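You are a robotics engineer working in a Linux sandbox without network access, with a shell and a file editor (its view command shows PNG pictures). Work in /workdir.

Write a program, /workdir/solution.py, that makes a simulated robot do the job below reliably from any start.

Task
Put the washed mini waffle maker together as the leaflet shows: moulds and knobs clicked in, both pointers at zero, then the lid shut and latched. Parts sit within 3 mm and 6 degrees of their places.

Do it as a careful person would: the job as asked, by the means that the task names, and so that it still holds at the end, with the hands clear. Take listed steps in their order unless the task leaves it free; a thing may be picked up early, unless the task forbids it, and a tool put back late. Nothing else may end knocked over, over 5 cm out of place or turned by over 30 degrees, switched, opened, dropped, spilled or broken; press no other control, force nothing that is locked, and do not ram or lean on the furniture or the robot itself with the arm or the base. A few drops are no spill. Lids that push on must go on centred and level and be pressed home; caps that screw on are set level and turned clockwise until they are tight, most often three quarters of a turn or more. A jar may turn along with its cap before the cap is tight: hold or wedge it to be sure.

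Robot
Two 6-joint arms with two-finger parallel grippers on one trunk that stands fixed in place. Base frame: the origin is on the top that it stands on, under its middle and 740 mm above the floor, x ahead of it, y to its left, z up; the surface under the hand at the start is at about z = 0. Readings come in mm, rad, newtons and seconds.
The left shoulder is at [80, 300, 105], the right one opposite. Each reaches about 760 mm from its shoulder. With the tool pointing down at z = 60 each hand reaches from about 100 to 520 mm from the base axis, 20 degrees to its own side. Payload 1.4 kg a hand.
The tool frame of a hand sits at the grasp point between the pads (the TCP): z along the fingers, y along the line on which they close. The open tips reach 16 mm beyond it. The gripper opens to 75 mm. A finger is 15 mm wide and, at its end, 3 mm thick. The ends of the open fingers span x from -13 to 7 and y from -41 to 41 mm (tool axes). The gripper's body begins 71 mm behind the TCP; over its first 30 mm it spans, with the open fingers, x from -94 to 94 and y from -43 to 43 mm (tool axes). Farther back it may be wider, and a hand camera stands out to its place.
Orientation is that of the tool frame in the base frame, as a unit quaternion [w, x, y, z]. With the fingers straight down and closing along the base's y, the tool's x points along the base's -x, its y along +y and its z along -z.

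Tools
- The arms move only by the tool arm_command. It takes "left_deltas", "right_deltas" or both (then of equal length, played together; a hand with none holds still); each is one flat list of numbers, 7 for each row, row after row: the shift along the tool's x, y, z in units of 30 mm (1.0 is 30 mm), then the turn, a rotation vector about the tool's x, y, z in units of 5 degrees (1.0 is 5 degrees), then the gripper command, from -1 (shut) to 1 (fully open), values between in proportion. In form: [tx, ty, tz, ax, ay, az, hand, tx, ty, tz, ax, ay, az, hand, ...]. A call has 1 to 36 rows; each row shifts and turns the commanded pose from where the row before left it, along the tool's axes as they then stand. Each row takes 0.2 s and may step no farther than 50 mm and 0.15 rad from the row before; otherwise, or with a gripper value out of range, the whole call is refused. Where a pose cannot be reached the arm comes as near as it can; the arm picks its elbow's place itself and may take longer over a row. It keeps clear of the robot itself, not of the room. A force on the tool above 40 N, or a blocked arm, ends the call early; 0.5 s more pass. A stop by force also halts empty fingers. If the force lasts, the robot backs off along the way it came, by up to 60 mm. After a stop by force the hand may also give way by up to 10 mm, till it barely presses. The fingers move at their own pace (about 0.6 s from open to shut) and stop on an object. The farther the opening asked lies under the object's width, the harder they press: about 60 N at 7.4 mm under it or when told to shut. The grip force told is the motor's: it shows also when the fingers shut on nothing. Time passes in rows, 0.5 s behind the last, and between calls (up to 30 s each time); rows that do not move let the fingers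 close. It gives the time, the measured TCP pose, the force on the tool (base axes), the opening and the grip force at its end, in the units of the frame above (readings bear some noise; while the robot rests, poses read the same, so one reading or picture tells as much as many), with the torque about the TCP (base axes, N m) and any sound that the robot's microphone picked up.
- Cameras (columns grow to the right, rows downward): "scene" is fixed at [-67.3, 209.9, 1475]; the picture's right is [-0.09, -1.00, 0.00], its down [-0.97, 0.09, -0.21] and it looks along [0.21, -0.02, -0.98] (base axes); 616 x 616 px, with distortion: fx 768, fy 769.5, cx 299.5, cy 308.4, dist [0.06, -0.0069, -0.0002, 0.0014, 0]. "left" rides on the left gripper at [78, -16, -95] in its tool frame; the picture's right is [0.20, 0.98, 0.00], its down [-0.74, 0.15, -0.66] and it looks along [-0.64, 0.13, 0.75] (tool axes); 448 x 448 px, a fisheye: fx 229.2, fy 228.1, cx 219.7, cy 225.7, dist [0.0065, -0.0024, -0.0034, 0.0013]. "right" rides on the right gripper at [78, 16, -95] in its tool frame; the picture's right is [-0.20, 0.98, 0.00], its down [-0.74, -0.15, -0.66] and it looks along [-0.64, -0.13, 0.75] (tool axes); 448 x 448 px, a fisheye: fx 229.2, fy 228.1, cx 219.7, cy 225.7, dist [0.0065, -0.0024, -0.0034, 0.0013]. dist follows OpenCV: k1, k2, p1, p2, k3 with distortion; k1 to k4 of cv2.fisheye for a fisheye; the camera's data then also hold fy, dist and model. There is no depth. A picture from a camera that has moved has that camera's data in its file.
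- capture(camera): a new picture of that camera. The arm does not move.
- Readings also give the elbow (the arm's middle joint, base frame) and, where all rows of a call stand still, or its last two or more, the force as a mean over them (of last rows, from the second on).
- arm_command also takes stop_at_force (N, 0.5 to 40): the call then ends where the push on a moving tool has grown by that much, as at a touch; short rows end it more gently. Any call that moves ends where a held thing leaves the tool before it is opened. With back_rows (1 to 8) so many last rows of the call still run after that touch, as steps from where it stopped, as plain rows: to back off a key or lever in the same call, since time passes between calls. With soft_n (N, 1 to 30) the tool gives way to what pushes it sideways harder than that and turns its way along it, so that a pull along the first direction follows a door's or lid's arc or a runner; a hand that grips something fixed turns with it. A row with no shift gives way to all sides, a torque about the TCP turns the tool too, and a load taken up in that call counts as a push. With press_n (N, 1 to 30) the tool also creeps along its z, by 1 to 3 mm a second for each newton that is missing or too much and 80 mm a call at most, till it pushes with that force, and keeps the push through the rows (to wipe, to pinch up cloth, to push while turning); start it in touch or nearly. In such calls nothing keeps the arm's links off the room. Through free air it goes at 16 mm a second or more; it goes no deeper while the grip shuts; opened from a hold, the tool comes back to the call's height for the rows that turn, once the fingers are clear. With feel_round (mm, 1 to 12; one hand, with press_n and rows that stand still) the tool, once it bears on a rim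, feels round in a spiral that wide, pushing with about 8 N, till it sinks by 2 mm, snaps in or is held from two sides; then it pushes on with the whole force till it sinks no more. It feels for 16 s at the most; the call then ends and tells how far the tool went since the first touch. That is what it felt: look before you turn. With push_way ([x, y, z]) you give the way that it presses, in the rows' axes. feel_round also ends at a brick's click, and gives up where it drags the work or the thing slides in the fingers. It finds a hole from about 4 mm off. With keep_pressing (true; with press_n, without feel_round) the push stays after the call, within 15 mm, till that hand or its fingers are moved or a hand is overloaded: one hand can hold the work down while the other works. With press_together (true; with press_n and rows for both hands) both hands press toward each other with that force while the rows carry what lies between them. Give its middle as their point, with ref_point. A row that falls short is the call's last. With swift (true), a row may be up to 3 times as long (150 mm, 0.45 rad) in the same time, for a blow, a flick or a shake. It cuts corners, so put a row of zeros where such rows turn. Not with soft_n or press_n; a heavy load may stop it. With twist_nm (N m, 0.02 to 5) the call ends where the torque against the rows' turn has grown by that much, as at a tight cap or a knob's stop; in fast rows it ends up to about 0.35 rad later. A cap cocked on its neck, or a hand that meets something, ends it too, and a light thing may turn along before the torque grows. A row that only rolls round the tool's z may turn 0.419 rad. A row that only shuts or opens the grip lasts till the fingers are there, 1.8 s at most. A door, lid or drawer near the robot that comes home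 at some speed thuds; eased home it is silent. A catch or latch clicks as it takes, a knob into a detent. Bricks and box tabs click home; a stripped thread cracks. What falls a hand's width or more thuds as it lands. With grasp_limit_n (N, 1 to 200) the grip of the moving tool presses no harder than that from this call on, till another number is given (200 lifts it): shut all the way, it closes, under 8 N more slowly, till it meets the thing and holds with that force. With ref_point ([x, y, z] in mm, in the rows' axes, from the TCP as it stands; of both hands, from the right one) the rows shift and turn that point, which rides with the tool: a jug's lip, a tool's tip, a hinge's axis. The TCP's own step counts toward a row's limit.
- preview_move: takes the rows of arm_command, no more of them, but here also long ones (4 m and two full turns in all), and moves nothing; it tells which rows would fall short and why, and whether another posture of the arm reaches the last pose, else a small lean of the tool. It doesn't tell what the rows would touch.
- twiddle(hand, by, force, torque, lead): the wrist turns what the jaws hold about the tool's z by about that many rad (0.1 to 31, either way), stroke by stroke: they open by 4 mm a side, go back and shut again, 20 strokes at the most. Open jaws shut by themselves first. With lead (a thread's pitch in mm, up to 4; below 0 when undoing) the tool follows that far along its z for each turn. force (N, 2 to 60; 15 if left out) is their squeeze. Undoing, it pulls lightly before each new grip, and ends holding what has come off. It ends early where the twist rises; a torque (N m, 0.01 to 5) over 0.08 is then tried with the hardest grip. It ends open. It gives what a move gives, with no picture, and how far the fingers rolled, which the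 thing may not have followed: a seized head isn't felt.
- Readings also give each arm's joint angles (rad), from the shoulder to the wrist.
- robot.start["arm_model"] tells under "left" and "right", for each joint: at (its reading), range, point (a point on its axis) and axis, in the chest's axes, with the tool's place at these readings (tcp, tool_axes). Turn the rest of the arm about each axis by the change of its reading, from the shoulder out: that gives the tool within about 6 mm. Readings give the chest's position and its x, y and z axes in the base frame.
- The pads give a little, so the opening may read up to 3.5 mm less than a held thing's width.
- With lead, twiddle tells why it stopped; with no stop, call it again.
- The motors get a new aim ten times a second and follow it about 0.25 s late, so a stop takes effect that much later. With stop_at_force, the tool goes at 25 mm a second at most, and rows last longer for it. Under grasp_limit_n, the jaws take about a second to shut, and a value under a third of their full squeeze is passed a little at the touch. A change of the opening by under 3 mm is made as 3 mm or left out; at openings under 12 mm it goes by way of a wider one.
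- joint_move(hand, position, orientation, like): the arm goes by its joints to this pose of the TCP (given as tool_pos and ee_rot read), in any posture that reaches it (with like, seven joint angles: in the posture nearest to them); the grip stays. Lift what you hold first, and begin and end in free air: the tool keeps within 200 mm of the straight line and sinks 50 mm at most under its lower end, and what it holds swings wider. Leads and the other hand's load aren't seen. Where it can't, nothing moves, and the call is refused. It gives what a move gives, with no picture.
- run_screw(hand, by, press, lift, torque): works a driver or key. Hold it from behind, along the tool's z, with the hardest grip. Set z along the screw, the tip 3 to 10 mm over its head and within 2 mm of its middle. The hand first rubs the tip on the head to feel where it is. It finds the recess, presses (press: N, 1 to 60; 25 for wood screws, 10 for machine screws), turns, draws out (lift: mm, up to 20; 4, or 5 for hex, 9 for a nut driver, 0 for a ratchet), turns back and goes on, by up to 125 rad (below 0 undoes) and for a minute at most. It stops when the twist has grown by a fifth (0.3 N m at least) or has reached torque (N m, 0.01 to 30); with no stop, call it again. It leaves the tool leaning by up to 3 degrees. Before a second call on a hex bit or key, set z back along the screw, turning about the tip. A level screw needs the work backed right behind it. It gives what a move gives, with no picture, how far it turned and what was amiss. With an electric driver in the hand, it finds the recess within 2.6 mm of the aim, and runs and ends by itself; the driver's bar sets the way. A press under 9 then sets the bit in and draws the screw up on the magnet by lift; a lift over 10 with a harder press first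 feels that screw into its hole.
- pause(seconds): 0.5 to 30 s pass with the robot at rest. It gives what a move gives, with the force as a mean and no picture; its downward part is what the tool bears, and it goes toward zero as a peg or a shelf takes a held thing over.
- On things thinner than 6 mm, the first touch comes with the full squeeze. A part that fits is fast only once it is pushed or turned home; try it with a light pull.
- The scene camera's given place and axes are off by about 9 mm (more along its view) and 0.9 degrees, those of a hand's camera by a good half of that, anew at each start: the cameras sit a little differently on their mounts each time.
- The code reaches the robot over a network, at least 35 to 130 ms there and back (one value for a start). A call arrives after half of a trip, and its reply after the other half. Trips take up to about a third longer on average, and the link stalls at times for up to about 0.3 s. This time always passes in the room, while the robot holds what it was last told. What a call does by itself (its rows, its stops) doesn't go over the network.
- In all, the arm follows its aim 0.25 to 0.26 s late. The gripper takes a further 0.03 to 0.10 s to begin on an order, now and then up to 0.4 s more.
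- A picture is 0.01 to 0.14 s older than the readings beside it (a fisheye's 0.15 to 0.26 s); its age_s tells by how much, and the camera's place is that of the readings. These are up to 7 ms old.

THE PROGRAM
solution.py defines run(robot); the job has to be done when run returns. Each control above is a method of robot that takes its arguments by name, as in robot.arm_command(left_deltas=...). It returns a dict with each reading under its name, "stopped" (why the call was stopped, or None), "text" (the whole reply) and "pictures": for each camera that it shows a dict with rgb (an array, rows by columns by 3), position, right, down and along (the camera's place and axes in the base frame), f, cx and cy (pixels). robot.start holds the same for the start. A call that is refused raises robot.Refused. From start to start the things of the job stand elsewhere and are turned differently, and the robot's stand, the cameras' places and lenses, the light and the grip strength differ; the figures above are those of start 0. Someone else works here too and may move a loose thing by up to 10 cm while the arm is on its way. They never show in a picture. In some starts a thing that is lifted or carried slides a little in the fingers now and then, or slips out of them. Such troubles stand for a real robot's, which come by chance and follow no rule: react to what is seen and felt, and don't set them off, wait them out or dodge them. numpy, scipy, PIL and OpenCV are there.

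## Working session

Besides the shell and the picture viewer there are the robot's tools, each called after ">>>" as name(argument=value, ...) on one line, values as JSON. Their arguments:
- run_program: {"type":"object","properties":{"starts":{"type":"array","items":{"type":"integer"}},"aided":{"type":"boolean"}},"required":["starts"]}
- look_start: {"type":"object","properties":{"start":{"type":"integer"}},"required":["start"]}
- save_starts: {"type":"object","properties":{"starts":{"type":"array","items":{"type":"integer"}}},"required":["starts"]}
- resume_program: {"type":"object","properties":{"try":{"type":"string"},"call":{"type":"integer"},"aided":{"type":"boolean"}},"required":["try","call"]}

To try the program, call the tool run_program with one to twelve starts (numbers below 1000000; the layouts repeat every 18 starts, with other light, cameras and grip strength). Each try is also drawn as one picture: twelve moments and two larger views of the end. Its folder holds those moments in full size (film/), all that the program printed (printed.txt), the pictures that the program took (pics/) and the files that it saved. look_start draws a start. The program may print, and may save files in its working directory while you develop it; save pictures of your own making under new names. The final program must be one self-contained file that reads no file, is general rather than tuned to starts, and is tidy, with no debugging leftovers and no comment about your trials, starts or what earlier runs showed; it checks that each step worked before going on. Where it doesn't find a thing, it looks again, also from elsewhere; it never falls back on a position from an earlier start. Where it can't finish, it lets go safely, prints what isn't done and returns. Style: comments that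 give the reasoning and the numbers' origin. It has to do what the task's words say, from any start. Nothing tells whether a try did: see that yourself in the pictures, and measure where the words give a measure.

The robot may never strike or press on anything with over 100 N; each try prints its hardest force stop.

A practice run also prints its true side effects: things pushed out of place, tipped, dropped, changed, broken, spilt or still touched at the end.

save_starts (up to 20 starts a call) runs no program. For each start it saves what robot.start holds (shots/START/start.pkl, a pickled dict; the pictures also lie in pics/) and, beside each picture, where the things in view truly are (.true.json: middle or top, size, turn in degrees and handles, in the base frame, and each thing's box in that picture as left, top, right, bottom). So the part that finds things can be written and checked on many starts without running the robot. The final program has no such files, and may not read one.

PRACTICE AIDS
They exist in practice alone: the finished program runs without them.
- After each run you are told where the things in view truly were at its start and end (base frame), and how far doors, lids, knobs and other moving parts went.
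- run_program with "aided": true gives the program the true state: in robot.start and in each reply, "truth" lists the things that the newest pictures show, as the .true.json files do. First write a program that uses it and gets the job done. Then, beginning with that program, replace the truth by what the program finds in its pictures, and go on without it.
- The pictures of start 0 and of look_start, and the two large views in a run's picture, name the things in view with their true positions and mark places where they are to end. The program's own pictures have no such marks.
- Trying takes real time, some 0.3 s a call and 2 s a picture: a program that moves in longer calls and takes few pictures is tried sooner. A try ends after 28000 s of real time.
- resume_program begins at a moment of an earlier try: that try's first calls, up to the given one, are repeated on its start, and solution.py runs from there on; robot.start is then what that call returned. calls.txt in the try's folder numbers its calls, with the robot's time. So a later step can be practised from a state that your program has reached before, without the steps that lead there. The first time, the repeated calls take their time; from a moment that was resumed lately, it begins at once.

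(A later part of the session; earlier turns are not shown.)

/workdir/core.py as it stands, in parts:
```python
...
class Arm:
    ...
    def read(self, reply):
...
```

```bash
cd /workdir; cat src/00* src/10_geometry.py src/20_arm.py
```

```text
import cv2
import numpy as np
from scipy.ndimage import gaussian_filter1d
from scipy.optimize import least_squares
from scipy.spatial.transform import Rotation


class Trouble(Exception):
    """A step did not work; the text says what was seen or felt."""


# --------------------------------------------------------------------------- geometry
# Poses are 4x4 matrices. Lengths are in mm; angles are in degrees unless marked as rad.

def rot(vector):
    """Rotation matrix of a rotation vector (rad)."""
    return cv2.Rodrigues(np.asarray(vector, float).reshape(3, 1))[0]


def frame(turn=np.eye(3), place=(0, 0, 0)):
    pose = np.eye(4)
    pose[:3, :3], pose[:3, 3] = turn, place
    return pose


def shift(x=0.0, y=0.0, z=0.0):
    return frame(place=(x, y, z))


def spin(x=0.0, y=0.0, z=0.0):
    return frame(rot(np.radians([x, y, z])))


def inv(pose):
    return frame(pose[:3, :3].T, -pose[:3, :3].T @ pose[:3, 3])


def carry(pose, points):
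    return np.asarray(points, float) @ pose[:3, :3].T + pose[:3, 3]


def from_six(six):
    """Pose from a shift and a rotation vector (rad)."""
    return frame(rot(six[3:]), six[:3])


def to_six(pose):
    return np.r_[pose[:3, 3], Rotation.from_matrix(pose[:3, :3]).as_rotvec()]


def yaw_of(pose):
    return np.degrees(np.arctan2(pose[1, 0], pose[0, 0]))


def wrap(angle, period=360.0):
    return (angle + period / 2) % period - period / 2


def flat(x, y, yaw=0.0, z=0.0):
    """Pose of a thing that stands level."""
    return shift(x, y, z) @ spin(z=yaw)


def gap(a, b):
    """Level distance between two poses."""
    return float(np.hypot(*(a[:2, 3] - b[:2, 3])))


def tool_down(place, yaw=0.0, pitch=0.0):
    """Tool pose with the fingers down, swung forward by pitch toward the heading yaw.
    The hand's camera then sits behind the fingers and looks along the heading."""
    return flat(place[0], place[1], yaw, place[2]) @ spin(y=180 - pitch)


# --------------------------------------------------------------------------- the arms

JOINTS = [0, 1, 3, 4, 5, 6]     # the readings list seven angles; the third is not a joint
# Friction lets each joint rest up to this far behind its command (rad). A joint that is always
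# eased in from the same side lags by the same amount, so the tool repeats to about 0.5 mm.
# The elbow comes from the other side than the shoulder: their lags then cancel at the tool.
APPROACH = np.array([1, 1, -1, 1, 1, 1])
DEAD_BAND = np.array([0.006, 0.024, 0.013, 0.019, 0.016, 0.016])
BACK_OFF = -APPROACH * np.array([0.020, 0.060, 0.045, 0.050, 0.045, 0.045])
EASE = (0.6, 0.3, 0.13, 0.05, 0.015, 0.0)
STRAIGHT_ELBOW = 0.42           # rad; the arm is stretched out at 0.24
MIRROR = np.diag([1.0, -1.0, 1.0, 1.0])
LEFT_MOUNT = frame(rot(np.radians([-34.4, -28.0, 74.8])), (78, -16, -95.5))
MOUNT = {"left": LEFT_MOUNT, "right": MIRROR @ LEFT_MOUNT @ np.diag([-1.0, 1.0, 1.0, 1.0])}


class Kinematics:
    """The arm as its motors see it, from robot.start["arm_model"]."""

    def __init__(self, model, chest):
        self.rest = np.array(model["at"])[JOINTS]
        self.limits = np.array(model["range"])[JOINTS]
        self.limits[2, 0] = STRAIGHT_ELBOW
        self.points = np.array(model["point"])[JOINTS] + chest
        axes = np.array(model["axis"])[JOINTS]
        self.axes = axes / np.linalg.norm(axes, axis=1, keepdims=True)
        u, _, vt = np.linalg.svd(np.array(model["tool_axes"]).T)
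        self.tool = frame(u @ vt, np.array(model["tcp"]) + chest)

    def forward(self, q, jacobian=False):
        turn, place = np.eye(3), np.zeros(3)
        axes, points = np.zeros((6, 3)), np.zeros((6, 3))
        for i in range(6):
            axes[i], points[i] = turn @ self.axes[i], turn @ self.points[i] + place
            turn = turn @ rot(self.axes[i] * (q[i] - self.rest[i]))
            place = points[i] - turn @ self.points[i]
        pose = frame(turn, place) @ self.tool
        if jacobian:
            return pose, np.vstack([np.cross(axes, pose[:3, 3] - points).T, axes.T])
        return pose

    def inverse(self, pose, q):
        """Joint angles near q that give the pose, or None."""
        weight = np.array([1, 1, 1, 200, 200, 200.0])       # 200 mm: the wrist's length
        for _ in range(40):
            now, jacobian = self.forward(q, True)
            turn = Rotation.from_matrix(pose[:3, :3] @ now[:3, :3].T).as_rotvec()
            error = np.r_[pose[:3, 3] - now[:3, 3], turn] * weight
            if np.abs(error).max() < 0.01:
                return q
            jacobian *= weight[:, None]
            step = np.linalg.solve(jacobian.T @ jacobian + 4 * np.eye(6), jacobian.T @ error)
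            q = q + step * min(1.0, 0.4 / np.abs(step).max())
            q[2] = max(q[2], 0.27)                          # keep the elbow up
        return None

    def room(self, q):
        """Least distance of a joint from its limit (rad)."""
        return min((q - self.limits[:, 0]).min(), (self.limits[:, 1] - q).min())


class Arm:
    """One arm with its gripper and camera.

    The motors' readings are off by a constant for each joint and a small lean of the base, and
    the camera is off on its mount. These are measured from pictures; every pose that goes in or
    out of this class is a true one.
    """

    def __init__(self, robot, hand):
        self.robot, self.hand = robot, hand
        self.kin = Kinematics(robot.start["arm_model"][hand], np.array(robot.start["chest position"]))
        self.foot = self.kin.points[0, :2]
        self.offsets, self.base, self.mount = np.zeros(6), np.eye(4), MOUNT[hand]
        self.lag = APPROACH * DEAD_BAND
        self.opening = 75.0
        self.q = self.kin.rest
        self.aim = self.q_aim = None        # the command, which rows are relative to
        self.read(robot.start)

    # ---- model

    def model(self, q):
        return self.base @ self.kin.forward(q + self.offsets)

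    @property
    def pose(self):
        return self.model(self.q)

    def joints(self, pose, margin=0.07):
        """Joint angles for a true pose, or None. The margin leaves room for BACK_OFF."""
        guess = self.kin.rest.copy()
        way = pose[:2, 3] - self.foot
        guess[0] = -np.arctan2(way[1], way[0])
        guess[5] = np.radians(wrap(np.degrees(guess[0] + np.arctan2(-pose[0, 1], pose[1, 1]))))
        q = self.kin.inverse(inv(self.base) @ pose, guess)
        if q is None or self.kin.room(q - self.offsets) < margin:
            return None
        return q - self.offsets

    def above(self, q, height):
        """Joint angles that lie this high over q and from which shoulder and elbow alone, each
        going its APPROACH way, bring the tool straight down to q."""
        for _ in range(4):
            pose, jacobian = self.kin.forward(q + self.offsets, True)
            way = pose[:2, 3] - self.foot
            out = way @ jacobian[:2, 1:3] / np.linalg.norm(way)
            step = np.array([0, -1, np.clip(out[0] / out[1], 0, 0.6), 0, 0, 0])
            q = q + step * height / 4 / (jacobian[2] @ step)
        return q

    # ---- calls to the robot

    def read(self, reply):
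        self.reply = reply
        w, x, y, z = reply[self.hand + "_ee_rot"]
        self.reading = frame(Rotation.from_quat([x, y, z, w]).as_matrix(), reply[self.hand + "_tool_pos"])
        angles = np.array(reply[self.hand + "_joint angles"])[JOINTS]
        q = self.kin.inverse(self.reading, angles)      # the tool's place is the steadier reading
        self.q = angles if q is None else q
        self.width = reply[self.hand + "_gripper_width"]
        self.force = np.array(reply[self.hand + "_wrist_force"])
        return reply

    def sync(self):
        """Make the command known again: stops and presses move it. Needs free air."""
        q = np.clip(self.q, self.kin.limits[:, 0] + 0.01, self.kin.limits[:, 1] - 0.01)
        self.aim, self.q_aim = self.kin.forward(q), q
        x, y, z, w = Rotation.from_matrix(self.aim[:3, :3]).as_quat()
        self.read(self.robot.joint_move(hand=self.hand, position=self.aim[:3, 3].tolist(),
                                        orientation=[float(w), float(x), float(y), float(z)]))

    def send(self, steps, **options):
        """Play steps (shift and rotation vector in the tool's axes) with the present opening."""
        grip = float(np.clip(self.opening / 37.5 - 1, -1, 1))
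        rows = [[*(step[:3] / 30).tolist(), *(np.degrees(step[3:]) / 5).tolist(), grip] for step in steps]
        for i in range(0, len(rows), 36):
            reply = self.robot.arm_command(**{self.hand + "_deltas": sum(rows[i:i + 36], [])}, **options)
            self.read(reply)
            if reply["stopped"]:
                self.aim, self.q_aim = self.reading, self.q
                break
        return reply

    def play(self, path, **options):
        """Command a list of joint angles, a row for each, or more where the step is long."""
        steps = []
        for q in path:
            q = np.clip(q, self.kin.limits[:, 0] + 0.005, self.kin.limits[:, 1] - 0.005)
            six = to_six(inv(self.aim) @ self.kin.forward(q))
            count = int(max(np.linalg.norm(six[:3]) / 42, np.linalg.norm(six[3:]) / 0.13)) + 1
            for between in np.linspace(self.q_aim, q, count + 1)[1:]:
                pose = self.kin.forward(between)
                steps.append(to_six(inv(self.aim) @ pose))
                self.aim = pose
            self.q_aim = q
        return self.send(steps, **options)

    def move(self, path, **options):
        """Play a path through free air."""
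        reply = self.play(path, **options)
        if reply["stopped"]:
            raise Trouble("the %s arm was stopped: %s" % (self.hand, reply["stopped"]))
        return reply

    def grip(self, opening, rows=3, **options):
        self.opening = opening
        return self.send(np.zeros((rows, 6)), **options)

    # ---- moves

    def line(self, start, goal, step=12.0):
        """Joint path along a straight line between two true poses."""
        six = to_six(inv(start) @ goal)
        count = int(max(np.linalg.norm(six[:3]) / step, np.linalg.norm(six[3:]) / 0.1)) + 1
        path = [self.joints(start @ from_six(six * (i + 1) / count), 0.0) for i in range(count)]
        return [q for q in path if q is not None]

    def raised(self, q, height):
        """q lifted to at least this height; where the wrist is at its limit the tool tips up."""
        pose = self.model(q)
        if pose[2, 3] >= height:
            return q
        lifted = shift(z=height - pose[2, 3]) @ pose
        high = self.kin.inverse(inv(self.base) @ lifted, q + self.offsets)
        if high is not None and self.kin.room(high - self.offsets) > 0.01:
            return high - self.offsets
        return self.above(q, height - pose[2, 3])

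    def travel(self, goal, height):
        """Path that rises to the height, crosses over and comes down on the joint angles goal."""
        def column(q):
            z = self.model(q)[2, 3]
            return [q] + [self.raised(q, level) for level in np.arange(height, z, -20.0)[::-1]]
        up, down = column(self.q), column(goal)
        count = int(np.abs(down[-1] - up[-1]).max() / 0.09) + 1
        across = [self.raised(q, height) for q in np.linspace(up[-1], down[-1], count + 1)[1:-1]]
        return up[1:] + across + down[::-1]

    def settle(self, q, tolerance=np.inf, height=None):
        """Come to rest at q from the APPROACH side, learning the lag until the tool is within
        tolerance. With a height, travel there first."""
        for attempt in range(5):
            back = q + BACK_OFF
            path = [(self.q_aim + back) / 2] if height is None or attempt else self.travel(back, height)
            self.move(path + [back, back] + [q + self.lag + (BACK_OFF - self.lag) * e for e in EASE])
            miss = np.linalg.norm(self.pose[:3, 3] - self.model(q)[:3, 3])
            if miss > 25:
                raise Trouble("the %s hand stays %.0f mm from its aim" % (self.hand, miss))
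            usual = APPROACH * DEAD_BAND
            self.lag = np.clip(self.lag + 0.7 * (q - self.q), usual - 0.02, usual + 0.02)
            if miss < tolerance * (1 + attempt / 4):
                return

    def descend(self, q, **options):
        """From a settled pose given by above(), go down to q: the other joints stay stuck."""
        start, goal = self.q_aim.copy(), self.q_aim.copy()
        goal[1:3] = (q + self.lag)[1:3]
        return self.play([goal + (start - goal) * e for e in (0.85, 0.65, 0.45) + EASE[1:]], **options)

    def look(self):
        return View(self, self.robot.capture(camera=self.hand)["pictures"][self.hand])
cat: 'src/00*': No such file or directory
```

```bash
cd /workdir; cat src/30_vision.py src/40_maker.py src/50_parts.py
```

```text
# --------------------------------------------------------------------------- pictures and edges
# There is no depth, but every thing's shape is known. A thing is found by laying short pieces of
# its edges ("marks") over a picture and moving them until they lie on the picture's edges.
# A mark is a row: point (3), direction along the edge (3), direction across it (3), kind, half length.

LINE, BRIGHTER, DARKER, EITHER = 0, 1, -1, 2    # a dark line, or a step toward the "across" side


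def edge(start, end, across, kind, spacing=9.0):
    start, end = np.array(start, float), np.array(end, float)
    length = np.linalg.norm(end - start)
    count = max(1, round(length / spacing))
    return np.array([np.r_[start + (end - start) * (i + 0.5) / count, (end - start) / length, across,
                           kind, length / count / 2] for i in range(count)])


def rectangle(half_x, half_y, z, side, kind, corner=2.0, spacing=9.0):
    """The four straight sides; "across" points outward (side 1) or inward (side -1)."""
    x, y = half_x - corner, half_y - corner
    return np.vstack([edge((s * half_x, -y, z), (s * half_x, y, z), (s * side, 0, 0), kind, spacing)
                      for s in (1, -1)] +
                     [edge((-x, s * half_y, z), (x, s * half_y, z), (0, s * side, 0), kind, spacing)
                      for s in (1, -1)])


def circle(radius, z, side, kind, count=16):
    angles = (np.arange(count) + 0.5) * 2 * np.pi / count
    return np.array([[radius * c, radius * s, z, -s, c, 0, side * c, side * s, 0, kind, 1.5]
                     for c, s in zip(np.cos(angles), np.sin(angles))])


def moved(pose, marks):
    turn = pose[:3, :3].T
    return np.hstack([carry(pose, marks[:, :3]), marks[:, 3:6] @ turn, marks[:, 6:9] @ turn, marks[:, 9:]])


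def facing(marks, eye):
    """Sine of the angle under which the eye sees the wall that each mark's "across" stands on."""
    sight = eye - marks[:, :3]
    return (sight * marks[:, 6:9]).sum(1) / np.linalg.norm(sight, axis=1)


# Outline of the left hand's fingers as its camera sees it, in the tool's axes with the fingers
# shut: side, ends of the edge, outward direction, least opening at which it shows.
FINGER_EDGES = [
    (1, (6.2, 22.56, -65.8), (6.09, 22.67, -52.96), (0, 1, 0), 0),
    (1, (6.37, 21.28, -48.15), (6.97, 5.02, -10.86), (0, 1, 0), 0),
    (1, (7.24, 4.42, -4.47), (7.22, 1.43, 12.13), (0, 1, 0), 0),
    (1, (-50.11, 2.84, -34.51), (-7.18, -0.33, 10.75), (0, -1, 0), 8),
    (1, (6.98, -23.46, -65.38), (6.59, -33.85, -65.48), (0, 0, 1), 55),
    (-1, (4.7, -26.02, -57.76), (4.93, -8.0, -15.08), (0, -1, 0), 0),
    (-1, (4.68, -6.44, -8.86), (4.5, -3.12, 10.0), (0, -1, 0), 0),
    (-1, (-51.64, -1.65, -36.15), (-9.7, 0.91, 10.59), (0, 1, 0), 44),
    (-1, (1.12, -24.05, -63.19), (-25.18, -23.73, -63.36), (0, -1, -0.3), 44)]
FINGER_HULL = np.array([[7, 0, 16], [7, 3, 16], [-3, 0, 16], [-3, 3, 16], [7, 27, -60], [-55, 27, -60],
                        [-55, 0, -40], [7, 0, -70], [7, 27, -72]], float)


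class View:
    """A picture of a hand's fisheye camera, with the readings that belong to it."""

    def __init__(self, arm, picture):
        self.arm, self.q, self.width = arm, arm.q.copy(), arm.width
        self.rgb = np.ascontiguousarray(picture["rgb"])
        self.gray = self.rgb.astype(np.float32).mean(2)
        self.focal = np.array([picture["f"], picture["fy"]])
        self.centre = np.array([picture["cx"], picture["cy"]])
        self.dist = picture["dist"]
        self._free = None

    @property
    def camera(self):
        return self.arm.model(self.q) @ self.arm.mount

    def project(self, camera, points):
        local = (np.asarray(points, float) - camera[:3, 3]) @ camera[:3, :3]
        radius = np.hypot(local[..., 0], local[..., 1]) + 1e-9
        angle = np.arctan2(radius, local[..., 2])
        square, k = np.minimum(angle, 1.4) ** 2, self.dist
        bent = angle * (1 + square * (k[0] + square * (k[1] + square * (k[2] + square * k[3]))))
        return local[..., :2] * (bent / radius)[..., None] * self.focal + self.centre

    @property
    def free(self):
        """Pixels inside the lens's circle that show neither the fingers nor the gripper's body."""
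        if self._free is None:
            mask = np.ones(self.gray.shape, np.uint8)
            cv2.circle(mask, tuple(np.round(self.centre).astype(int).tolist()), 252, 0, -1)
            body = [[x, y, z] for x in (-94, 8) for y in (-43, 0, 43) for z in (-68, -150)]
            fingers = [(FINGER_HULL + [0, self.width / 2, 0]) * [1, side, 1] for side in (1, -1)]
            for solid in fingers + [body]:
                outline = cv2.convexHull(self.project(self.arm.mount, solid).astype(np.int32))
                cv2.fillConvexPoly(mask, outline, 1)
            mask[[0, -1]] = mask[:, [0, -1]] = 1
            self._free = cv2.dilate(mask, np.ones((7, 7), np.uint8)) == 0
        return self._free

    def shows(self, camera, points):
        pixel = np.round(self.project(camera, points)).astype(int).clip(0, len(self.gray) - 1)
        return self.free[pixel[..., 1], pixel[..., 0]]

    def sample(self, image, pixels, how=cv2.INTER_CUBIC):
        grid = pixels.reshape(len(pixels), -1, 2).astype(np.float32)
        values = cv2.remap(image, grid, None, how, borderMode=cv2.BORDER_REPLICATE)
        return values.reshape(pixels.shape[:-1] + image.shape[2:])

    def find_edges(self, camera, marks, reach):
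        """For each mark, the best edge of its kind within reach (pixels) across it: its place,
        the direction across in the picture, and its contrast relative to the brightness there."""
        blur, fine = max(0.8, reach / 5), 0.5
        along = marks[:, None, 3:6] * marks[:, 10, None, None] * np.linspace(-0.8, 0.8, 5)[:, None]
        pixels = self.project(camera, marks[:, None, :3] + along)
        across = (pixels[:, 4] - pixels[:, 0])[:, ::-1] * [-1, 1]
        across /= np.linalg.norm(across, axis=1, keepdims=True) + 1e-9
        side = self.project(camera, marks[:, :3] + marks[:, 6:9] / 2) - pixels[:, 2]
        across *= np.where((side * across).sum(1, keepdims=True) < 0, -1, 1)
        steps = np.arange(-reach - 3, reach + 3.01, fine)
        profile = self.sample(self.gray, pixels[:, :, None] + across[:, None, None] * steps[:, None]).mean(1)
        slope = gaussian_filter1d(profile, blur / fine, order=1) * blur / fine
        bend = gaussian_filter1d(profile, blur / fine, order=2) * (blur / fine) ** 2
        kind = marks[:, 9:10]
        signal = np.where(kind == LINE, bend, np.where(kind == EITHER, np.abs(slope), slope * kind))
        contrast = (signal - (kind == LINE) * np.abs(slope) / 2) / (gaussian_filter1d(profile, 6) + 10)
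        peak = (signal >= np.roll(signal, 1, 1)) & (signal > np.roll(signal, -1, 1)) & (np.abs(steps) <= reach)
        merit = np.where(peak, contrast * np.exp(-0.5 * (steps / reach) ** 2), 0)
        row, best = np.arange(len(marks)), merit.argmax(1).clip(1, len(steps) - 2)
        before, top, after = (signal[row, best + i] for i in (-1, 0, 1))
        offset = steps[best] + fine * np.clip((before - after) / np.minimum(2 * (before + after) - 4 * top, -1e-9), -1, 1)
        return pixels[:, 2] + across * offset[:, None], across, np.where(merit[row, best] > 0, contrast[row, best], 0)


class Fit:
    """A thing's pose after fitting its marks to one or more views.

    sights(pose) lists (view, camera, marks in the thing's own frame). The pose may leave the prior
    by about spread (mm and degrees, in the thing's axes). The search narrows by reaches.
    """

    def __init__(self, sights, prior, spread, reaches, start=None, faint=0.04):
        stiffness = 1 / np.r_[spread[:3], np.radians(spread[3:])] ** 2
        nudges = [from_six(six) for six in np.diag([0.1, 0.1, 0.1, 0.001, 0.001, 0.001])]
        self.pose = prior if start is None else start
        self.share, self.count, self.error = 0.0, 0, np.full(6, np.inf)
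        for reach in reaches:
            rows = []
            for view, camera, marks in sights(self.pose):
                if len(marks):
                    local = inv(self.pose) @ camera
                    found, across, contrast = view.find_edges(local, marks, reach)
                    misses = [((view.project(inv(nudge) @ local, marks[:, :3]) - found) * across).sum(1)
                              for nudge in [np.eye(4)] + nudges]
                    rows.append(np.column_stack([contrast] + misses))
            if not rows:
                return
            rows = np.vstack(rows)
            trust, miss = np.minimum(rows[:, 0] / faint, 1), rows[:, 1]
            slopes = (rows[:, 2:] - miss[:, None]) / [0.1, 0.1, 0.1, 0.001, 0.001, 0.001]
            off, step = to_six(inv(prior) @ self.pose), np.zeros(6)
            for scale in reach * np.array([0.6, 0.4, 0.3, 0.2, 0.2, 0.2]):
                # Cauchy weights: marks that found the wrong edge soon count for nothing.
                weight = trust ** 2 / (1 + ((miss + slopes @ step) / scale) ** 2) / (2 * scale) ** 2
                normal = slopes.T @ (slopes * weight[:, None]) + np.diag(stiffness)
                step = -np.linalg.solve(normal, slopes.T @ (weight * miss) + stiffness * off)
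            self.pose = self.pose @ from_six(step)
        self.hits = (np.abs(miss + slopes @ step) < 0.7) & (trust > 0.5)
        self.share, self.count = self.hits.mean(), int(self.hits.sum())
        self.covariance = np.linalg.inv(normal)
        self.error = np.sqrt(np.diag(self.covariance))


def calibrate_mount(arm, views):
    """Where the camera sits on the hand, from the outline of the dark fingers at several openings."""
    mirror = np.eye(4) if arm.hand == "left" else MIRROR
    nominal = MOUNT[arm.hand]
    # The fitted thing is the hand, in a frame at the nominal camera, where the mount's errors arise.
    sights = [(view, np.eye(4), moved(inv(nominal) @ mirror, np.vstack(
        [moved(shift(y=side * view.width / 2), edge(a, b, out, BRIGHTER, 6.0))
         for side, a, b, out, least in FINGER_EDGES if view.width >= least]))) for view in views]
    fit = Fit(lambda pose: sights, np.eye(4), (6, 6, 6, 0.5, 0.5, 0.5), (25, 15, 8, 4, 3, 2), faint=0.15)
    if fit.share < 0.5:
        raise Trouble("the %s camera does not make out its fingers" % arm.hand)
    arm.mount = nominal @ inv(fit.pose)
    for view in views:
        view._free = None
    return fit


# --------------------------------------------------------------------------- the maker
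# Its frame: origin on the table under the middle of the base's four mould seats, x away from the
# panel, y away from the lid. The sizes were measured from pictures of it.

FLOOR = 38.5                # height of the plates, on which the parts sit
RIM = 3.0                   # height of the rims round the seats
LID_SEATS = shift(0.5, -183.3, -0.8)
PANEL = 38.6
CORNERS = [(1, 1), (1, -1), (-1, 1), (-1, -1)]


def seat_marks():
    """The walls of the seats' rims, which show as dark lines."""
    z = FLOOR + RIM / 2
    mould = np.vstack([rectangle(27.35, 27.35, z, -1, LINE), rectangle(30.05, 30.05, z, 1, LINE)])
    cup = np.vstack([circle(13.4, z, -1, LINE, 14), circle(15.9, z, 1, LINE, 14)])
    trough = np.vstack([rectangle(11.35, 34.45, z, -1, LINE), rectangle(14.0, 37.05, z, 1, LINE)])
    return np.vstack([moved(shift(35 * x, 35 * y), mould) for x, y in CORNERS] +
                     [moved(LID_SEATS @ shift(35 * x, 35 * y), mould) for x, y in CORNERS] +
                     [moved(shift(84 * x, 57.8 * y), cup) for x, y in CORNERS] +
                     [moved(shift(84 * x), trough) for x in (1, -1)])


SEAT_MARKS = seat_marks()


def maker_sight(view, pose):
    eye = carry(inv(pose), view.camera[:3, 3])
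    marks = SEAT_MARKS
    # A wall shows as a line only if it is about half a pixel wide or more.
    wide = facing(marks, eye) * RIM * view.focal[0] / np.linalg.norm(marks[:, :3] - eye, axis=1)
    marks = marks[wide > 0.55]
    return view, view.camera, marks[view.shows(inv(pose) @ view.camera, marks[:, :3])]


def plan_view(view, camera, centre, half, z, step):
    """Pixels of the points of a level square grid; rows run along x, columns along y."""
    offsets = np.arange(-half, half + step / 2, step)
    x, y = np.meshgrid(centre[0] + offsets, centre[1] + offsets, indexing="ij")
    points = np.stack([x, y, np.full_like(x, z)], -1)
    return points, view.project(camera, points)


def search_maker(view):
    """Find the maker anywhere in a view: match the pattern of its rims, seen from above, then fit."""
    step, half = 2.0, 380
    points, pixels = plan_view(view, view.camera, view.arm.model(view.q)[:2, 3], half, FLOOR, step)
    log = np.log(view.gray + 10)
    lines = np.clip(cv2.morphologyEx(cv2.GaussianBlur(log, (0, 0), 0.7), cv2.MORPH_BLACKHAT, np.ones((5, 5))), 0, 0.25)
    seen = view.shows(view.camera, points)
    plan = view.sample(cv2.GaussianBlur(lines, (0, 0), 0.7), pixels, cv2.INTER_LINEAR) * seen
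    weight = cv2.GaussianBlur(seen.astype(np.float32), (0, 0), 6) + 1e-3
    plan = cv2.GaussianBlur((plan - cv2.GaussianBlur(plan, (0, 0), 6) / weight) * seen, (0, 0), 1.5)
    middle, size, guesses = shift(y=-88), 100, []
    for yaw in range(-30, 31, 3):
        for scale in (0.93, 1.0, 1.07):     # the camera's height is not yet known well
            cells = np.round(carry(spin(z=yaw) @ inv(middle), SEAT_MARKS[:, :3]) * scale / step).astype(int) + size
            pattern = np.zeros((2 * size + 1,) * 2, np.float32)
            np.add.at(pattern, (cells[:, 0], cells[:, 1]), 1)
            score = cv2.matchTemplate(plan, pattern, cv2.TM_CCORR)
            i, j = np.unravel_index(score.argmax(), score.shape)
            eye = view.camera[:3, 3]
            x, y, z = eye + (points[i + size, j + size] - eye) / scale
            guesses.append((score[i, j], flat(x, y, yaw, z - FLOOR) @ inv(middle)))
    guesses.sort(key=lambda guess: -guess[0])
    fits = [Fit(lambda pose: [maker_sight(view, pose)], guess, (20, 20, 20, 5, 5, 5), (10, 6, 4, 3, 2, 2))
            for _, guess in guesses[:12]]
    return max(fits, key=lambda fit: fit.count)


def calibrate_arm(arm, sightings):
    """Joint offsets, lean of the base and the maker's place from (joint angles, camera pose in the
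    maker's frame) pairs. The maker stands level on the table, which fixes heights and tilts."""
    foot = shift(*arm.foot)
    # Spread of the unknowns: six joints and two leans (rad), the base's height (mm).
    spread = np.array([0.01, 0.03, 0.03, 0.03, 0.03, 0.08, 0.015, 0.015, 3.0])

    def misses(values):
        arm.offsets = values[:6]
        arm.base = foot @ from_six(np.r_[0, 0, values[8], values[6:8], 0]) @ inv(foot)
        maker = flat(*values[9:])
        errors = [to_six(inv(maker @ camera @ inv(arm.mount)) @ arm.model(q)) for q, camera in sightings]
        return np.r_[(np.array(errors) / [0.7, 0.7, 0.7, 0.004, 0.004, 0.004]).ravel(), values[:9] / spread]

    q, camera = sightings[0]
    first = arm.model(q) @ arm.mount @ inv(camera)
    best = least_squares(misses, np.r_[np.zeros(9), first[:2, 3], yaw_of(first)], loss="soft_l1",
                         x_scale=np.r_[spread, 5, 5, 1])
    return flat(*best.x[9:]), np.sqrt(np.mean(misses(best.x) ** 2))


def find_wall(views, maker):
    """The side wall's foot as a line y = y0 + slope * x: a step from the bright table to the duller
    wall that lies in the same place in all views, unlike the arm's shadows."""
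    nearest = carry(maker, [[104, 77, 0], [-151, 77, 0]])[:, 1].max()
    xs, ys = np.arange(40.0, 500.0, 6.0), np.arange(nearest - 40, nearest + 200, 2.0)
    best = (0.0, nearest + 15, 0.0)
    for slope in np.arange(-0.08, 0.081, 0.01):
        x, y = np.meshgrid(xs, ys, indexing="ij")
        points = np.stack([x, y + slope * (x - maker[0, 3]), np.zeros_like(x)], -1)
        total, count = np.zeros(len(ys)), np.full(len(ys), 25.0)
        for view in views:
            eye = view.camera[:3, 3]
            over = carry(inv(maker), points + (eye - points) * (FLOOR + 8) / eye[2])
            seen = view.shows(view.camera, points) & (np.linalg.norm(points - eye, axis=2) < 2 * eye[2])
            seen &= (over[..., 1] > 82) | (over[..., 0] < -156)
            light = view.sample(np.log(view.gray + 10), view.project(view.camera, points), cv2.INTER_LINEAR)
            step = -gaussian_filter1d(light, 1.0, order=1)
            total += (np.clip(step, -0.04, 0.04) * seen).sum(0)
            count += seen.sum(0)
        score = total / count * (ys > nearest)
        best = max(best, (score.max(), ys[score.argmax()], slope))
    return best


# --------------------------------------------------------------------------- the parts
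# A part's frame: origin in the middle of its underside, z up. A trough is long in y, and a knob's
# pointer lies along x, so that each part is in place when it has its seat's frame.

MOULD_TOP, MOULD_FOOT = (rectangle(26.8, 26.8, z, 1, BRIGHTER, 6, 6) for z in (14, 0))
MOULD_HOLLOW = circle(24.75, 14, 1, BRIGHTER, 28)
MOULD_STUDS = np.vstack([moved(shift(x, y), rectangle(2.4, 2.4, 11.9, 1, DARKER, 0.6))
                         for x in (-18, -6, 6, 18) for y in (-18, -6, 6, 18) if abs(x) + abs(y) < 30])
TROUGH_MOUTH = rectangle(9.85, 33.05, 15, 1, BRIGHTER, 3, 4)
CUP_MOUTH = circle(11.75, 16, 1, BRIGHTER, 24)
KNOB_TOP, KNOB_FOOT = circle(13.15, 17.1, 1, EITHER, 24), circle(13.5, 0, 1, EITHER, 24)
KNOB_POINTER = np.vstack([edge((1.5, 1.45 * s, 18.2), (12, 1.45 * s, 18.2), (0, s, 0), BRIGHTER, 2.5)
                          for s in (1, -1)])


def mould_marks(eye):
    """A mould is darker than what is round it, and its walls are darker than its top."""
    top, wall = MOULD_TOP.copy(), facing(MOULD_TOP, eye)
    top[wall > 0, 9] = DARKER
    outward = np.hstack([MOULD_STUDS[:, :6], MOULD_STUDS[:, :3] * [1, 1, 0] / 18])
    studs = (facing(MOULD_STUDS, eye) > 0.25) & (facing(outward, eye) < 0.3)
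    return np.vstack([top[(wall < 0) | (wall > 0.2)], MOULD_FOOT[wall > 0.05],
                      MOULD_HOLLOW[facing(MOULD_HOLLOW, eye) < -0.1], MOULD_STUDS[studs]])


def knob_marks(eye):
    return np.vstack([KNOB_TOP, KNOB_FOOT[facing(KNOB_FOOT, eye) > 0.2], KNOB_POINTER])


class Kind:
    def __init__(self, name, half, height, period, marks):
        self.name, self.half, self.height, self.period, self.marks = name, np.array(half), height, period, marks


MOULD = Kind("mould", (27, 27), 14, 90, mould_marks)
TROUGH = Kind("drip trough", (11, 34), 15, 180, lambda eye: TROUGH_MOUTH)
CUP = Kind("corner cup", (13, 13), 16, 0, lambda eye: CUP_MOUTH)
HEAT = Kind("heat knob", (13.5, 13.5), 18, 360, knob_marks)
TIMER = Kind("timer knob", (13.5, 13.5), 18, 360, knob_marks)


def part_sight(view, camera, kind, pose):
    local = inv(pose) @ camera
    marks = kind.marks(local[:3, 3])
    return view, camera, marks[view.shows(local, marks[:, :3])]


def fit_part(view, kind, guess, reaches=(5, 3, 2, 2), sink=1.5):
    """Fit a part that stands on the table; sink is the doubt (mm) about the table's height."""
    camera = view.camera
    spread = (8, 8, sink, 0.3, 0.3, 10 if kind.period else 0.1)
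    return Fit(lambda pose: [part_sight(view, camera, kind, pose)], guess, spread, reaches)


def colours(view, camera, pose, points):
    return view.sample(view.rgb, view.project(camera, carry(pose, points))[None], cv2.INTER_LINEAR)[0].astype(float)


def pointer_of(view, camera, pose):
    """Direction of the darkest ray on a knob's top, its darkness against the rest of the top,
    how even that rest is, and its colour."""
    angles = np.radians(np.arange(0, 360, 5))
    rays = np.array([[r * np.cos(a), r * np.sin(a), 18] for a in angles for r in (4, 6, 8, 10)])
    rgb = colours(view, camera, pose, rays)
    light = np.log(rgb.max(1) + 10).reshape(len(angles), -1)
    best = light.mean(1).argmin()
    rest = np.abs(wrap(np.degrees(angles - angles[best]))) > 40
    return (np.degrees(angles[best]), np.median(np.median(light[rest], 0) - light[best]), light[rest].std(),
            np.median(rgb, 0))


def candidates(view):
    """Places where the edges seen from above resemble a part's top: (kind, pose, score)."""
    camera, step = view.camera, 1.5
    points, pixels = plan_view(view, camera, camera[:2, 3], 1.7 * (camera[2, 3] - 15), 15, step)
    plan = cv2.GaussianBlur(view.sample(np.log(view.gray + 10), pixels, cv2.INTER_LINEAR), (0, 0), 0.7)
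    seen = view.shows(camera, points)
    gx, gy = np.gradient(plan)
    size = np.hypot(gx, gy) + 1e-6
    # Every clear edge counts alike, however strong: shadows and glints change contrast a lot.
    strength = seen / (size + 0.025)
    signed = [gx * strength, gy * strength]
    unsigned = [(gx * gx - gy * gy) / size * strength, 2 * gx * gy / size * strength]
    shapes = [(MOULD, 10, np.vstack([rectangle(27, 27, 0, 1, 0, 5, 1.5), circle(24.2, 0, 1, 0, 100)]), 0.25),
              (TROUGH, 6, rectangle(10.2, 33.2, 0, 1, 0, 2, 1.5), 0.4),
              (CUP, 1, circle(12.1, 0, 1, 0, 100), 0.4), (TIMER, 360, circle(13.3, 0, 1, 0, 100), 0.25)]
    found = []
    for kind, turn, outline, least in shapes:
        yaws, scores = range(0, max(kind.period, 1), turn), []
        for yaw in yaws:
            marks = moved(spin(z=yaw), outline)
            reach = int(np.hypot(*kind.half) / step) + 2
            cells, (nx, ny) = np.round(marks[:, :2] / step).astype(int) + reach, marks[:, 6:8].T
            pairs = zip(unsigned, (nx * nx - ny * ny, 2 * nx * ny)) if kind is TIMER else zip(signed, (nx, ny))
            score = 0
            for image, values in pairs:
                pattern = np.zeros((2 * reach + 1,) * 2, np.float32)
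                np.add.at(pattern, (cells[:, 0], cells[:, 1]), values / len(marks))
                score = score + cv2.filter2D(image.astype(np.float32), -1, pattern)
            scores.append(score)
        best, which = np.max(scores, 0), np.argmax(scores, 0)
        for i, j in np.argwhere((best > least) & (best == cv2.dilate(best, np.ones((13, 13))))):
            found.append((kind, flat(*points[i, j, :2], yaws[which[i, j]]), best[i, j]))
    return found
```

```bash
cd /workdir; cat dev/u.py dev/x.py dev/build.py dev/show.py dev/t24.py dev/t14.py; cat solution.py
```

```text
import sys,pickle,glob,time; sys.path.insert(0,'/workdir')
from core import *
np.set_printoptions(precision=2,suppress=True,linewidth=170)
class Fake:
    def __init__(s,start): s.start=start
def draw(view,sights=(),k=2,gam=.7):
    im=cv2.resize((255*(view.rgb/255.)**gam).astype(np.uint8),None,fx=k,fy=k,interpolation=cv2.INTER_CUBIC)
    for s in sights:
        cam,m=s[0],s[1]; hits=s[2] if len(s)>2 and len(s[2])==len(m) else np.ones(len(m),bool)
        for u,h in zip(view.project(cam,m[:,:3]),hits): cv2.circle(im,tuple((((u+.5)*k-.5)*16).astype(int).tolist()),16,(0,255,0) if h else (255,0,255),-1,cv2.LINE_AA,4)
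    return np.ascontiguousarray(im[::-1,::-1])
def save(f,ims,cols=None):
    if isinstance(ims,list):
        cols=cols or len(ims); ims=list(ims)
        while len(ims)%cols: ims.append(ims[0]*0)
        ims=np.vstack([np.hstack(ims[i:i+cols]) for i in range(0,len(ims),cols)])
    cv2.imwrite(f,ims[...,::-1])
def load(f):
    L=pickle.load(open(f,'rb')); arm=Arm(Fake(L['start']),'left'); arm.offsets,arm.base,arm.mount=L['cal']; V=[]
    for tag,r,p,t in L['log']:
        arm.read(r); v=View(arm,p); v.tag=tag; v.truth=t; V.append(v)
    return L,arm,V
def crop(view,cam,pt,half=40,size=320,sights=(),gam=.7):
    u=view.project(cam,pt); k=size/(2*half)
    A=np.array([[-k,0,size/2+k*u[0]],[0,-k,size/2+k*u[1]]])
    im=cv2.warpAffine((255*(view.rgb/255.)**gam).astype(np.uint8),A,(size,size),flags=cv2.INTER_CUBIC)
    for s in sights:
        c,m=s[0],s[1]; hits=s[2] if len(s)>2 and len(s[2])==len(m) else np.ones(len(m),bool)
        for p,h in zip(view.project(c,m[:,:3]),hits): cv2.circle(im,tuple(((A@np.r_[p,1])*16).astype(int).tolist()),24,(0,255,0) if h else (255,0,255),-1,cv2.LINE_AA,4)
    return im
"""experiment helpers (aided)"""
import sys,time,pickle,os,re; sys.path.insert(0,'/workdir')
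from core import *
np.set_printoptions(precision=1,suppress=True,linewidth=160)
def six(P): s=to_six(P); s[3:]=np.degrees(s[3:]); return s
def extra(r):
    return ' | '.join(l for l in r['text'].split('\n') if not re.match(r'(t:|left_|right_|left joints|right joints|chest|truth)',l))[:300]
class X:
    def __init__(s,robot,state=None):
        s.robot=robot; s.log=[]
        if state:
            D=pickle.load(open(state,'rb')); s.start=D['start']
            real=robot.start
            class F: start=D['start']
            s.arm=Arm(F,'left'); s.arm.robot=robot; s.arm.__dict__.update(D['arm']); s.W=D['W']; s.G=D['G']; s.held=D['held']
        else: s.start=robot.start; s.arm=Arm(robot,'left'); s.arm.sync(); s.held=None
    def dump(s,f='state.pkl'):
        pickle.dump(dict(start=s.start,arm={k:v for k,v in s.arm.__dict__.items() if k not in('robot','kin')},W=s.W,G=s.G,held=s.held),open(f,'wb'))
    def end(s):
        a=s.arm; pickle.dump(dict(start=s.start,log=s.log,W=s.W,G=s.G,cal=(a.offsets,a.base,a.mount)),open('log.pkl','wb'))
    def look(s,tag=''):
        p=s.robot.capture(camera='left'); s.truth=p.get('truth'); s.log.append((tag,s.arm.reply,p['pictures']['left'],s.truth)); return View(s.arm,p['pictures']['left'])
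    def go(s,p,yaw,pit,w=None,h=110,tol=np.inf):
        for dp in range(0,40,3):
            q=s.arm.joints(tool_down(p,yaw,pit+dp))
            if q is not None: break
        else: print('no',p,yaw); return False
        if w is not None: s.arm.opening=w
        s.arm.settle(q,tol,h); return True
    def calib(s):
        arm=s.arm; V=[]
        for r,az,w in [(230,-50,50),(250,-78,0),(400,-68,25),(390,-42,75)]:
            p=np.r_[arm.foot+r*np.array([np.cos(np.radians(az)),np.sin(np.radians(az))]),135]
            if s.go(p,az,0,w): V.append(s.look('survey'))
        calibrate_mount(arm,V)
        s.go((330,340,130),0,3); v=s.look('maker'); ft=search_maker(v); S=[(v.q,inv(ft.pose)@v.camera)]; W,e=calibrate_arm(arm,S)
        for p,y,pit in [((10,-20,130),0,10),((-100,-30,120),30,0),((-30,-190,110),55,3),((-60,-50,120),-65,3),((30,-130,170),10,22)]:
            if s.go(carry(W,p),yaw_of(W)+y,pit):
                v=s.look('maker'); ft=Fit(lambda P:[maker_sight(v,P)],W,(20,20,20,5,5,5),(10,6,4,3,2,2))
                if ft.share<.7: ft=search_maker(v)
                S.append((v.q,inv(ft.pose)@v.camera)); W,e=calibrate_arm(arm,S)
        s.W=W; mk=s.start['truth'][0]; Wt=flat(*mk['centre'][:2],mk['yaw']+90)@shift(23.5,11.5)
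        s.G=shift(*(W-Wt)[:2,3])
    def maker(s,tag='maker'):
        s.v=v=s.look(tag); ft=Fit(lambda P:[maker_sight(v,P)],s.W,(5,5,2,.5,.5,1),(8,5,3,2,2)); s.L=ft.pose; s.ft=ft; return ft.pose
    def grasp(s,kind,P,seat,tips=5.5,least=0):
        best=None
        for pit in range(least,30,3):
            for a in np.arange(0,360,kind.period if kind.period in(90,180) else 15):
                g=tool_down((0,0,tips+4*np.cos(np.radians(pit))+5*np.sin(np.radians(pit))),a,pit)@shift(-2,0,-12)
                qs=[s.arm.joints(P@g,.12)]
                if qs[0] is None: continue
                for b in (np.arange(0,360,kind.period) if kind.period else -a+np.arange(-30,31,15)):
                    q=s.arm.joints(seat@spin(z=b)@g,.12)
                    if q is not None:
                        c=abs(wrap(a+b))*2+np.degrees(abs(qs[0][5]))*.5+pit
                        if best is None or c<best[0]: best=(c,g,seat@spin(z=b))
        return best[1:]
    def pick(s,kind,xy,seat,force=25,**k):
        arm=s.arm; nm={'mould':'mini mould'}.get(kind.name,kind.name); P=s.G@flat(*xy)
        t=min([t for t in s.start['truth'] if t['name']==nm] or [dict(centre=xy,yaw=-90)],key=lambda t:np.hypot(t['centre'][0]-xy[0],t['centre'][1]-xy[1]))
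        P=s.G@flat(*t['centre'][:2],t['yaw']+90)
        g,_=s.grasp(kind,P,s.W@seat,**k); arm.opening=75
        arm.settle(arm.joints(shift(z=60)@P@g,0),height=115); v=s.look('pre')
        c=[(sc-gap(Q,P)/400,Q) for k_,Q,sc in candidates(v) if k_.marks is kind.marks and gap(Q,P)<(110 if kind is MOULD else 30)]; Q=max(c,key=lambda a:a[0])[1]
        if kind.period==360: Q=Q@spin(z=pointer_of(v,v.camera,Q)[0])
        ft=fit_part(v,kind,Q); P=flat(*ft.pose[:2,3],yaw_of(ft.pose)); g,goal=s.grasp(kind,P,s.W@seat,**k)
        arm.settle(arm.above(arm.joints(P@g),28),1); v=s.look('hover'); ft=fit_part(v,kind,P); P=flat(*ft.pose[:2,3],yaw_of(ft.pose),ft.pose[2,3])
        q=arm.joints(P@g); arm.settle(arm.above(q,28),.7); arm.descend(q)
        print('pick',kind.name,'share %.2f z %.1f'%(ft.share,P[2,3]),'miss',six(inv(P@g)@arm.pose))
        held=inv(arm.pose)@P; r=arm.grip(0,6,grasp_limit_n=force); print('  width',arm.width,r['left_finger_force'],extra(r))
        arm.move([arm.raised(arm.q,z) for z in (45,70,95)]); s.kind=kind
        s.held=held; v=s.look('held'); s.inhand(v,True); print('  held',six(inv(g)@inv(held))[:0],six(inv(held)@s.held),'share %.2f'%s.hf.share,s.hf.error[:3])
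        return inv(s.W)@goal
    def inhand(s,v,first=False):
        s.hf=Fit(lambda P:[part_sight(v,s.arm.mount,s.kind,P)],s.held,(2,2,1,1.5,1.5,2),(6,4,2,2) if first else (3,2,2)); s.held=s.hf.pose
    def hover(s,seat,off=np.eye(4),travel=True,h=12):
        arm=s.arm
        if travel: arm.settle(arm.above(arm.joints(s.W@seat@inv(s.held)),30),height=115); s.maker('far'); arm.settle(arm.above(arm.joints(s.L@seat@inv(s.held)),h),1)
        old=s.held; s.maker('near'); s.inhand(s.v); print('hover: maker %.2f'%s.ft.share,six(inv(s.W)@s.L),'held %.2f'%s.hf.share,six(inv(old)@s.held))
        return s.aim(seat,off,h)
    def aim(s,seat,off,h=12,below=0):
        s.seat=seat; q=s.arm.joints(s.L@seat@off@inv(s.held),0); s.arm.settle(s.arm.above(q,h),.5); return q
    def rel(s): return six(inv(s.L@s.seat)@s.arm.pose@s.held)
    def tr(s,tag='down'): s.look(tag); print('    ',[(t['name'][:9],t['centre'],t['yaw'],t['tilt']) for t in s.truth if t['centre'][2]>20])
    def up(s,z=100,opening=None):
        a=s.arm
        if opening is not None: a.opening=opening; a.grip(opening,3)
        for i in range(12):
            if a.pose[2,3]>z: break
            d=a.reading[:3,:3].T@[0,0,1]; a.send([np.r_[d*8,0,0,0]]*2)
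        a.sync()
    def press(s,ns=(6,12,18,24,30)):
        for n in ns:
            r=s.arm.send(np.zeros((5,6)),press_n=n,push_way=(s.arm.pose[:3,:3].T@[0,0,-1]).tolist()); print('  ',n,s.rel(),s.arm.force,s.arm.width,extra(r))
            if 'snap' in r['text']: break
import glob,sys
s=''.join(open(f).read() for f in sorted(glob.glob('/workdir/src/*.py'))).rstrip()+'\n'
open('/workdir/core.py','w').write(s)
if len(sys.argv)>1: open('/workdir/solution.py','w').write(s)
"""show.py run out cols half size idx... : crops about the TCP of logged pictures"""
from u import *
L,arm,V=load(f'runs/{sys.argv[1]}/log.pkl'); cols,half,size=map(int,sys.argv[2:5]); ims=[]
ix=[int(a) for a in sys.argv[5:]] or range(len(V))
for i in ix:
    v=V[i]; im=crop(v,arm.mount,np.array([0,0,25.]),half,size); cv2.putText(im,'%d %s'%(i,v.tag),(3,14),0,.5,(0,255,255)); ims.append(im)
save('v/a.png',ims,cols)
from u import *
sets=[f'runs/009_start{s}' for s in (0,4,7,10)]+[f'runs/013_start{s}' for s in (18,19,20,21,23,24,27,29,30,34)]
ims=[]
for f in sets:
    L,arm,V=load(f+'/log.pkl'); W=L['W']; _,wy,_=find_wall(V,W); t0=time.time()
    ys=np.arange(wy-600,wy,3.); ss=np.arange(0,330,3.); Y,S=np.meshgrid(ys,ss)
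    ink=[]
    for v in V:
        g=np.log(v.gray+10); ink.append(np.clip(cv2.GaussianBlur(g,(0,0),1.5)-cv2.GaussianBlur(g,(0,0),6),-.2,.2))
    def stack(x0,lean,yaw,imgs):
        P=np.stack([x0+S*np.sin(np.radians(lean))+yaw*(Y-wy+250),Y,S*np.cos(np.radians(lean))],-1)
        A=[];M=[]
        for v,im in zip(V,imgs):
            c=v.camera
            if c[0,2]<.2: continue
            m=v.shows(c,P)&(np.linalg.norm(P-c[:3,3],axis=2)<420); M.append(m); A.append(v.sample(im,v.project(c,P),cv2.INTER_LINEAR)*m)
        return np.array(A),np.array(M)
    def sc(x0,lean,yaw=0):
        A,M=stack(x0,lean,yaw,ink); n=M.sum(0)
        return ((A.sum(0)**2-(A**2).sum(0))/np.maximum(n-1,1)).sum()/((A**2).sum(0)*(n>1)).sum()
    best=max((sc(x,20),x,20,0) for x in np.arange(W[0,3]+90,W[0,3]+260,8))
    for it in range(2): best=max((sc(best[1]+dx,best[2]+dl,best[3]),best[1]+dx,best[2]+dl,best[3]) for dx in (-3,0,3) for dl in (-2,0,2))
    best=max((sc(best[1],best[2],y),best[1],best[2],y) for y in (-.04,-.02,0,.02,.04))
    print(f[-7:],np.array(best),'from maker %.0f'%(best[1]-W[0,3]),'wall %.0f %.0f'%(wy,wy-W[1,3]),'%.1fs'%(time.time()-t0))
    A,M=stack(*best[1:],[v.gray for v in V]); ims.append(np.repeat((A.sum(0)/np.maximum(M.sum(0),1))[::-1,::-1,None],3,2).astype(np.uint8))
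save('v/a.png',[cv2.resize(i,(400,220)) for i in ims],4)
from u import *
NM={'mini mould':MOULD,'drip trough':TROUGH,'corner cup':CUP,'heat knob':TIMER,'timer knob':TIMER}
R={}; good=[]
for s in (0,4,7,10):
    L,arm,V=load(f'runs/009_start{s}/log.pkl'); t0=time.time()
    for v in V:
        if v.tag=='maker': continue
        tr=[(NM[t['name']],(L['G']@flat(*t['centre'][:2]))) for t in v.truth if t['name'] in NM]
        for k,P,sc in candidates(v):
            if k is TIMER: P=P@spin(z=pointer_of(v,v.camera,P)[0])
            ft=fit_part(v,k,P,sink=3)
            ok=any(k is k2 and gap(P,Q)<26 for k2,Q in tr)
            R.setdefault((k.name,ok),[]).append((sc,ft.share,ft.count,ft.pose[2,3]))
            if ok and ft.share>.6: good.append((s,V.index(v),k.name,ft.pose,ft.share,ft.count))
    print(time.time()-t0,len(V))
for k in sorted(R): print(k,len(R[k]),*np.percentile(R[k],[5,25,50,75,95],axis=0).T)
pickle.dump(good,open('dev/p1.pkl','wb'))
import sys; sys.path.insert(0,'/workdir/dev')
from x import *
def run(robot):
    x=X(robot,'/workdir/runs/023_start29/s5.pkl'); arm=x.arm; L=shift(4,-1)@pickle.load(open('/workdir/dev/latchW.pkl','rb'))
    x.go(carry(L,(-125,40,125)),yaw_of(L)+90,10,75,h=125); x.look('side')
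    G=lambda X:L@tool_down((X,0,68),0,50)@shift(-2,0,-16)
    arm.opening=0; arm.settle(arm.joints(G(-140),0),1.5,height=120); x.look('at')
    for X_ in range(-135,-75,6):
        r=arm.play([arm.joints(G(X_),0)]*2); print(X_,carry(inv(L)@arm.pose,(2,0,16)),arm.force,extra(r))
        if arm.force[0]<-17: break
    x.look('pushed')
    arm.play([arm.joints(G(X),0) for X in (-110,-130,-150)])
    x.go(carry(L,(-125,40,125)),yaw_of(L)+90,10,75,h=125); x.look('side')
    x.go((250,100,130),-40,0,75,h=130)
    x.end()
```

View /workdir/start0/pics/000_scene.png

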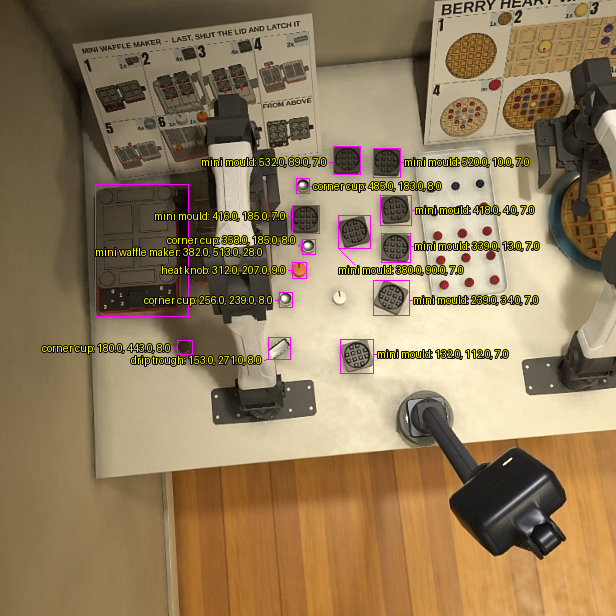

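```bash
cd /workdir; ls shots; ls shots/0 shots/0/pics; python - <<'E'
import json,glob,cv2,numpy as np
ims=[]
for s in range(18):
    f=glob.glob(f'shots/{s}/pics/*scene.png')[0]; im=cv2.imread(f)[20:470,40:520]; im=(255*(im/255.)**.7).astype(np.uint8); cv2.putText(im,str(s),(5,440),0,1,(0,0,255),2); ims.append(im)
for k in range(2):
    cv2.imwrite(f'v/l{k}.png',np.vstack([np.hstack(ims[9*k+3*i:9*k+3*i+3]) for i in range(3)]))
print(open(glob.glob('shots/0/pics/*scene.true.json')[0]).read()[:900])
E
```

```text
0
1
10
11
12
13
14
15
16
17
2
3
4
5
6
7
8
9
shots/0:
pics
start.pkl

shots/0/pics:
000_left.json
000_left.png
000_left.true.json
000_right.json
000_right.png
000_right.true.json
000_scene.json
000_scene.png
000_scene.true.json
{"time_s": 0.0, "things": [{"name": "mini waffle maker", "centre": [382.0, 513.0, 28.0], "size": [177.0, 256.0, 55.0], "yaw": -92.0, "tilt": 0, "foot_top_z": [0.0, 56.0], "box": [95, 184, 188, 316]}, {"name": "drip trough", "centre": [260.0, 326.0, 8.0], "size": [68.0, 22.0, 15.0], "yaw": -91.0, "tilt": 0, "foot_top_z": [0.0, 15.0]}, {"name": "drip trough", "centre": [153.0, 271.0, 8.0], "size": [68.0, 22.0, 15.0], "yaw": -58.0, "tilt": 0, "foot_top_z": [0.0, 15.0], "box": [268, 337, 290, 359]}, {"name": "corner cup", "centre": [180.0, 443.0, 8.0], "size": [26.0, 26.0, 16.0], "yaw": -62.0, "tilt": 0, "foot_top_z": [0.0, 16.0], "box": [177, 340, 192, 354]}, {"name": "corner cup", "centre": [256.0, 239.0, 8.0], "size": [26.0, 26.0, 16.0], "yaw": -72.0, "tilt": 0, "foot_top_z": [0.0, 16.0], "box": [279, 292, 292, 307]}, {"name": "corner cup", "centre": [358.0, 185.0, 8.0], "size": [26.0, 26
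```

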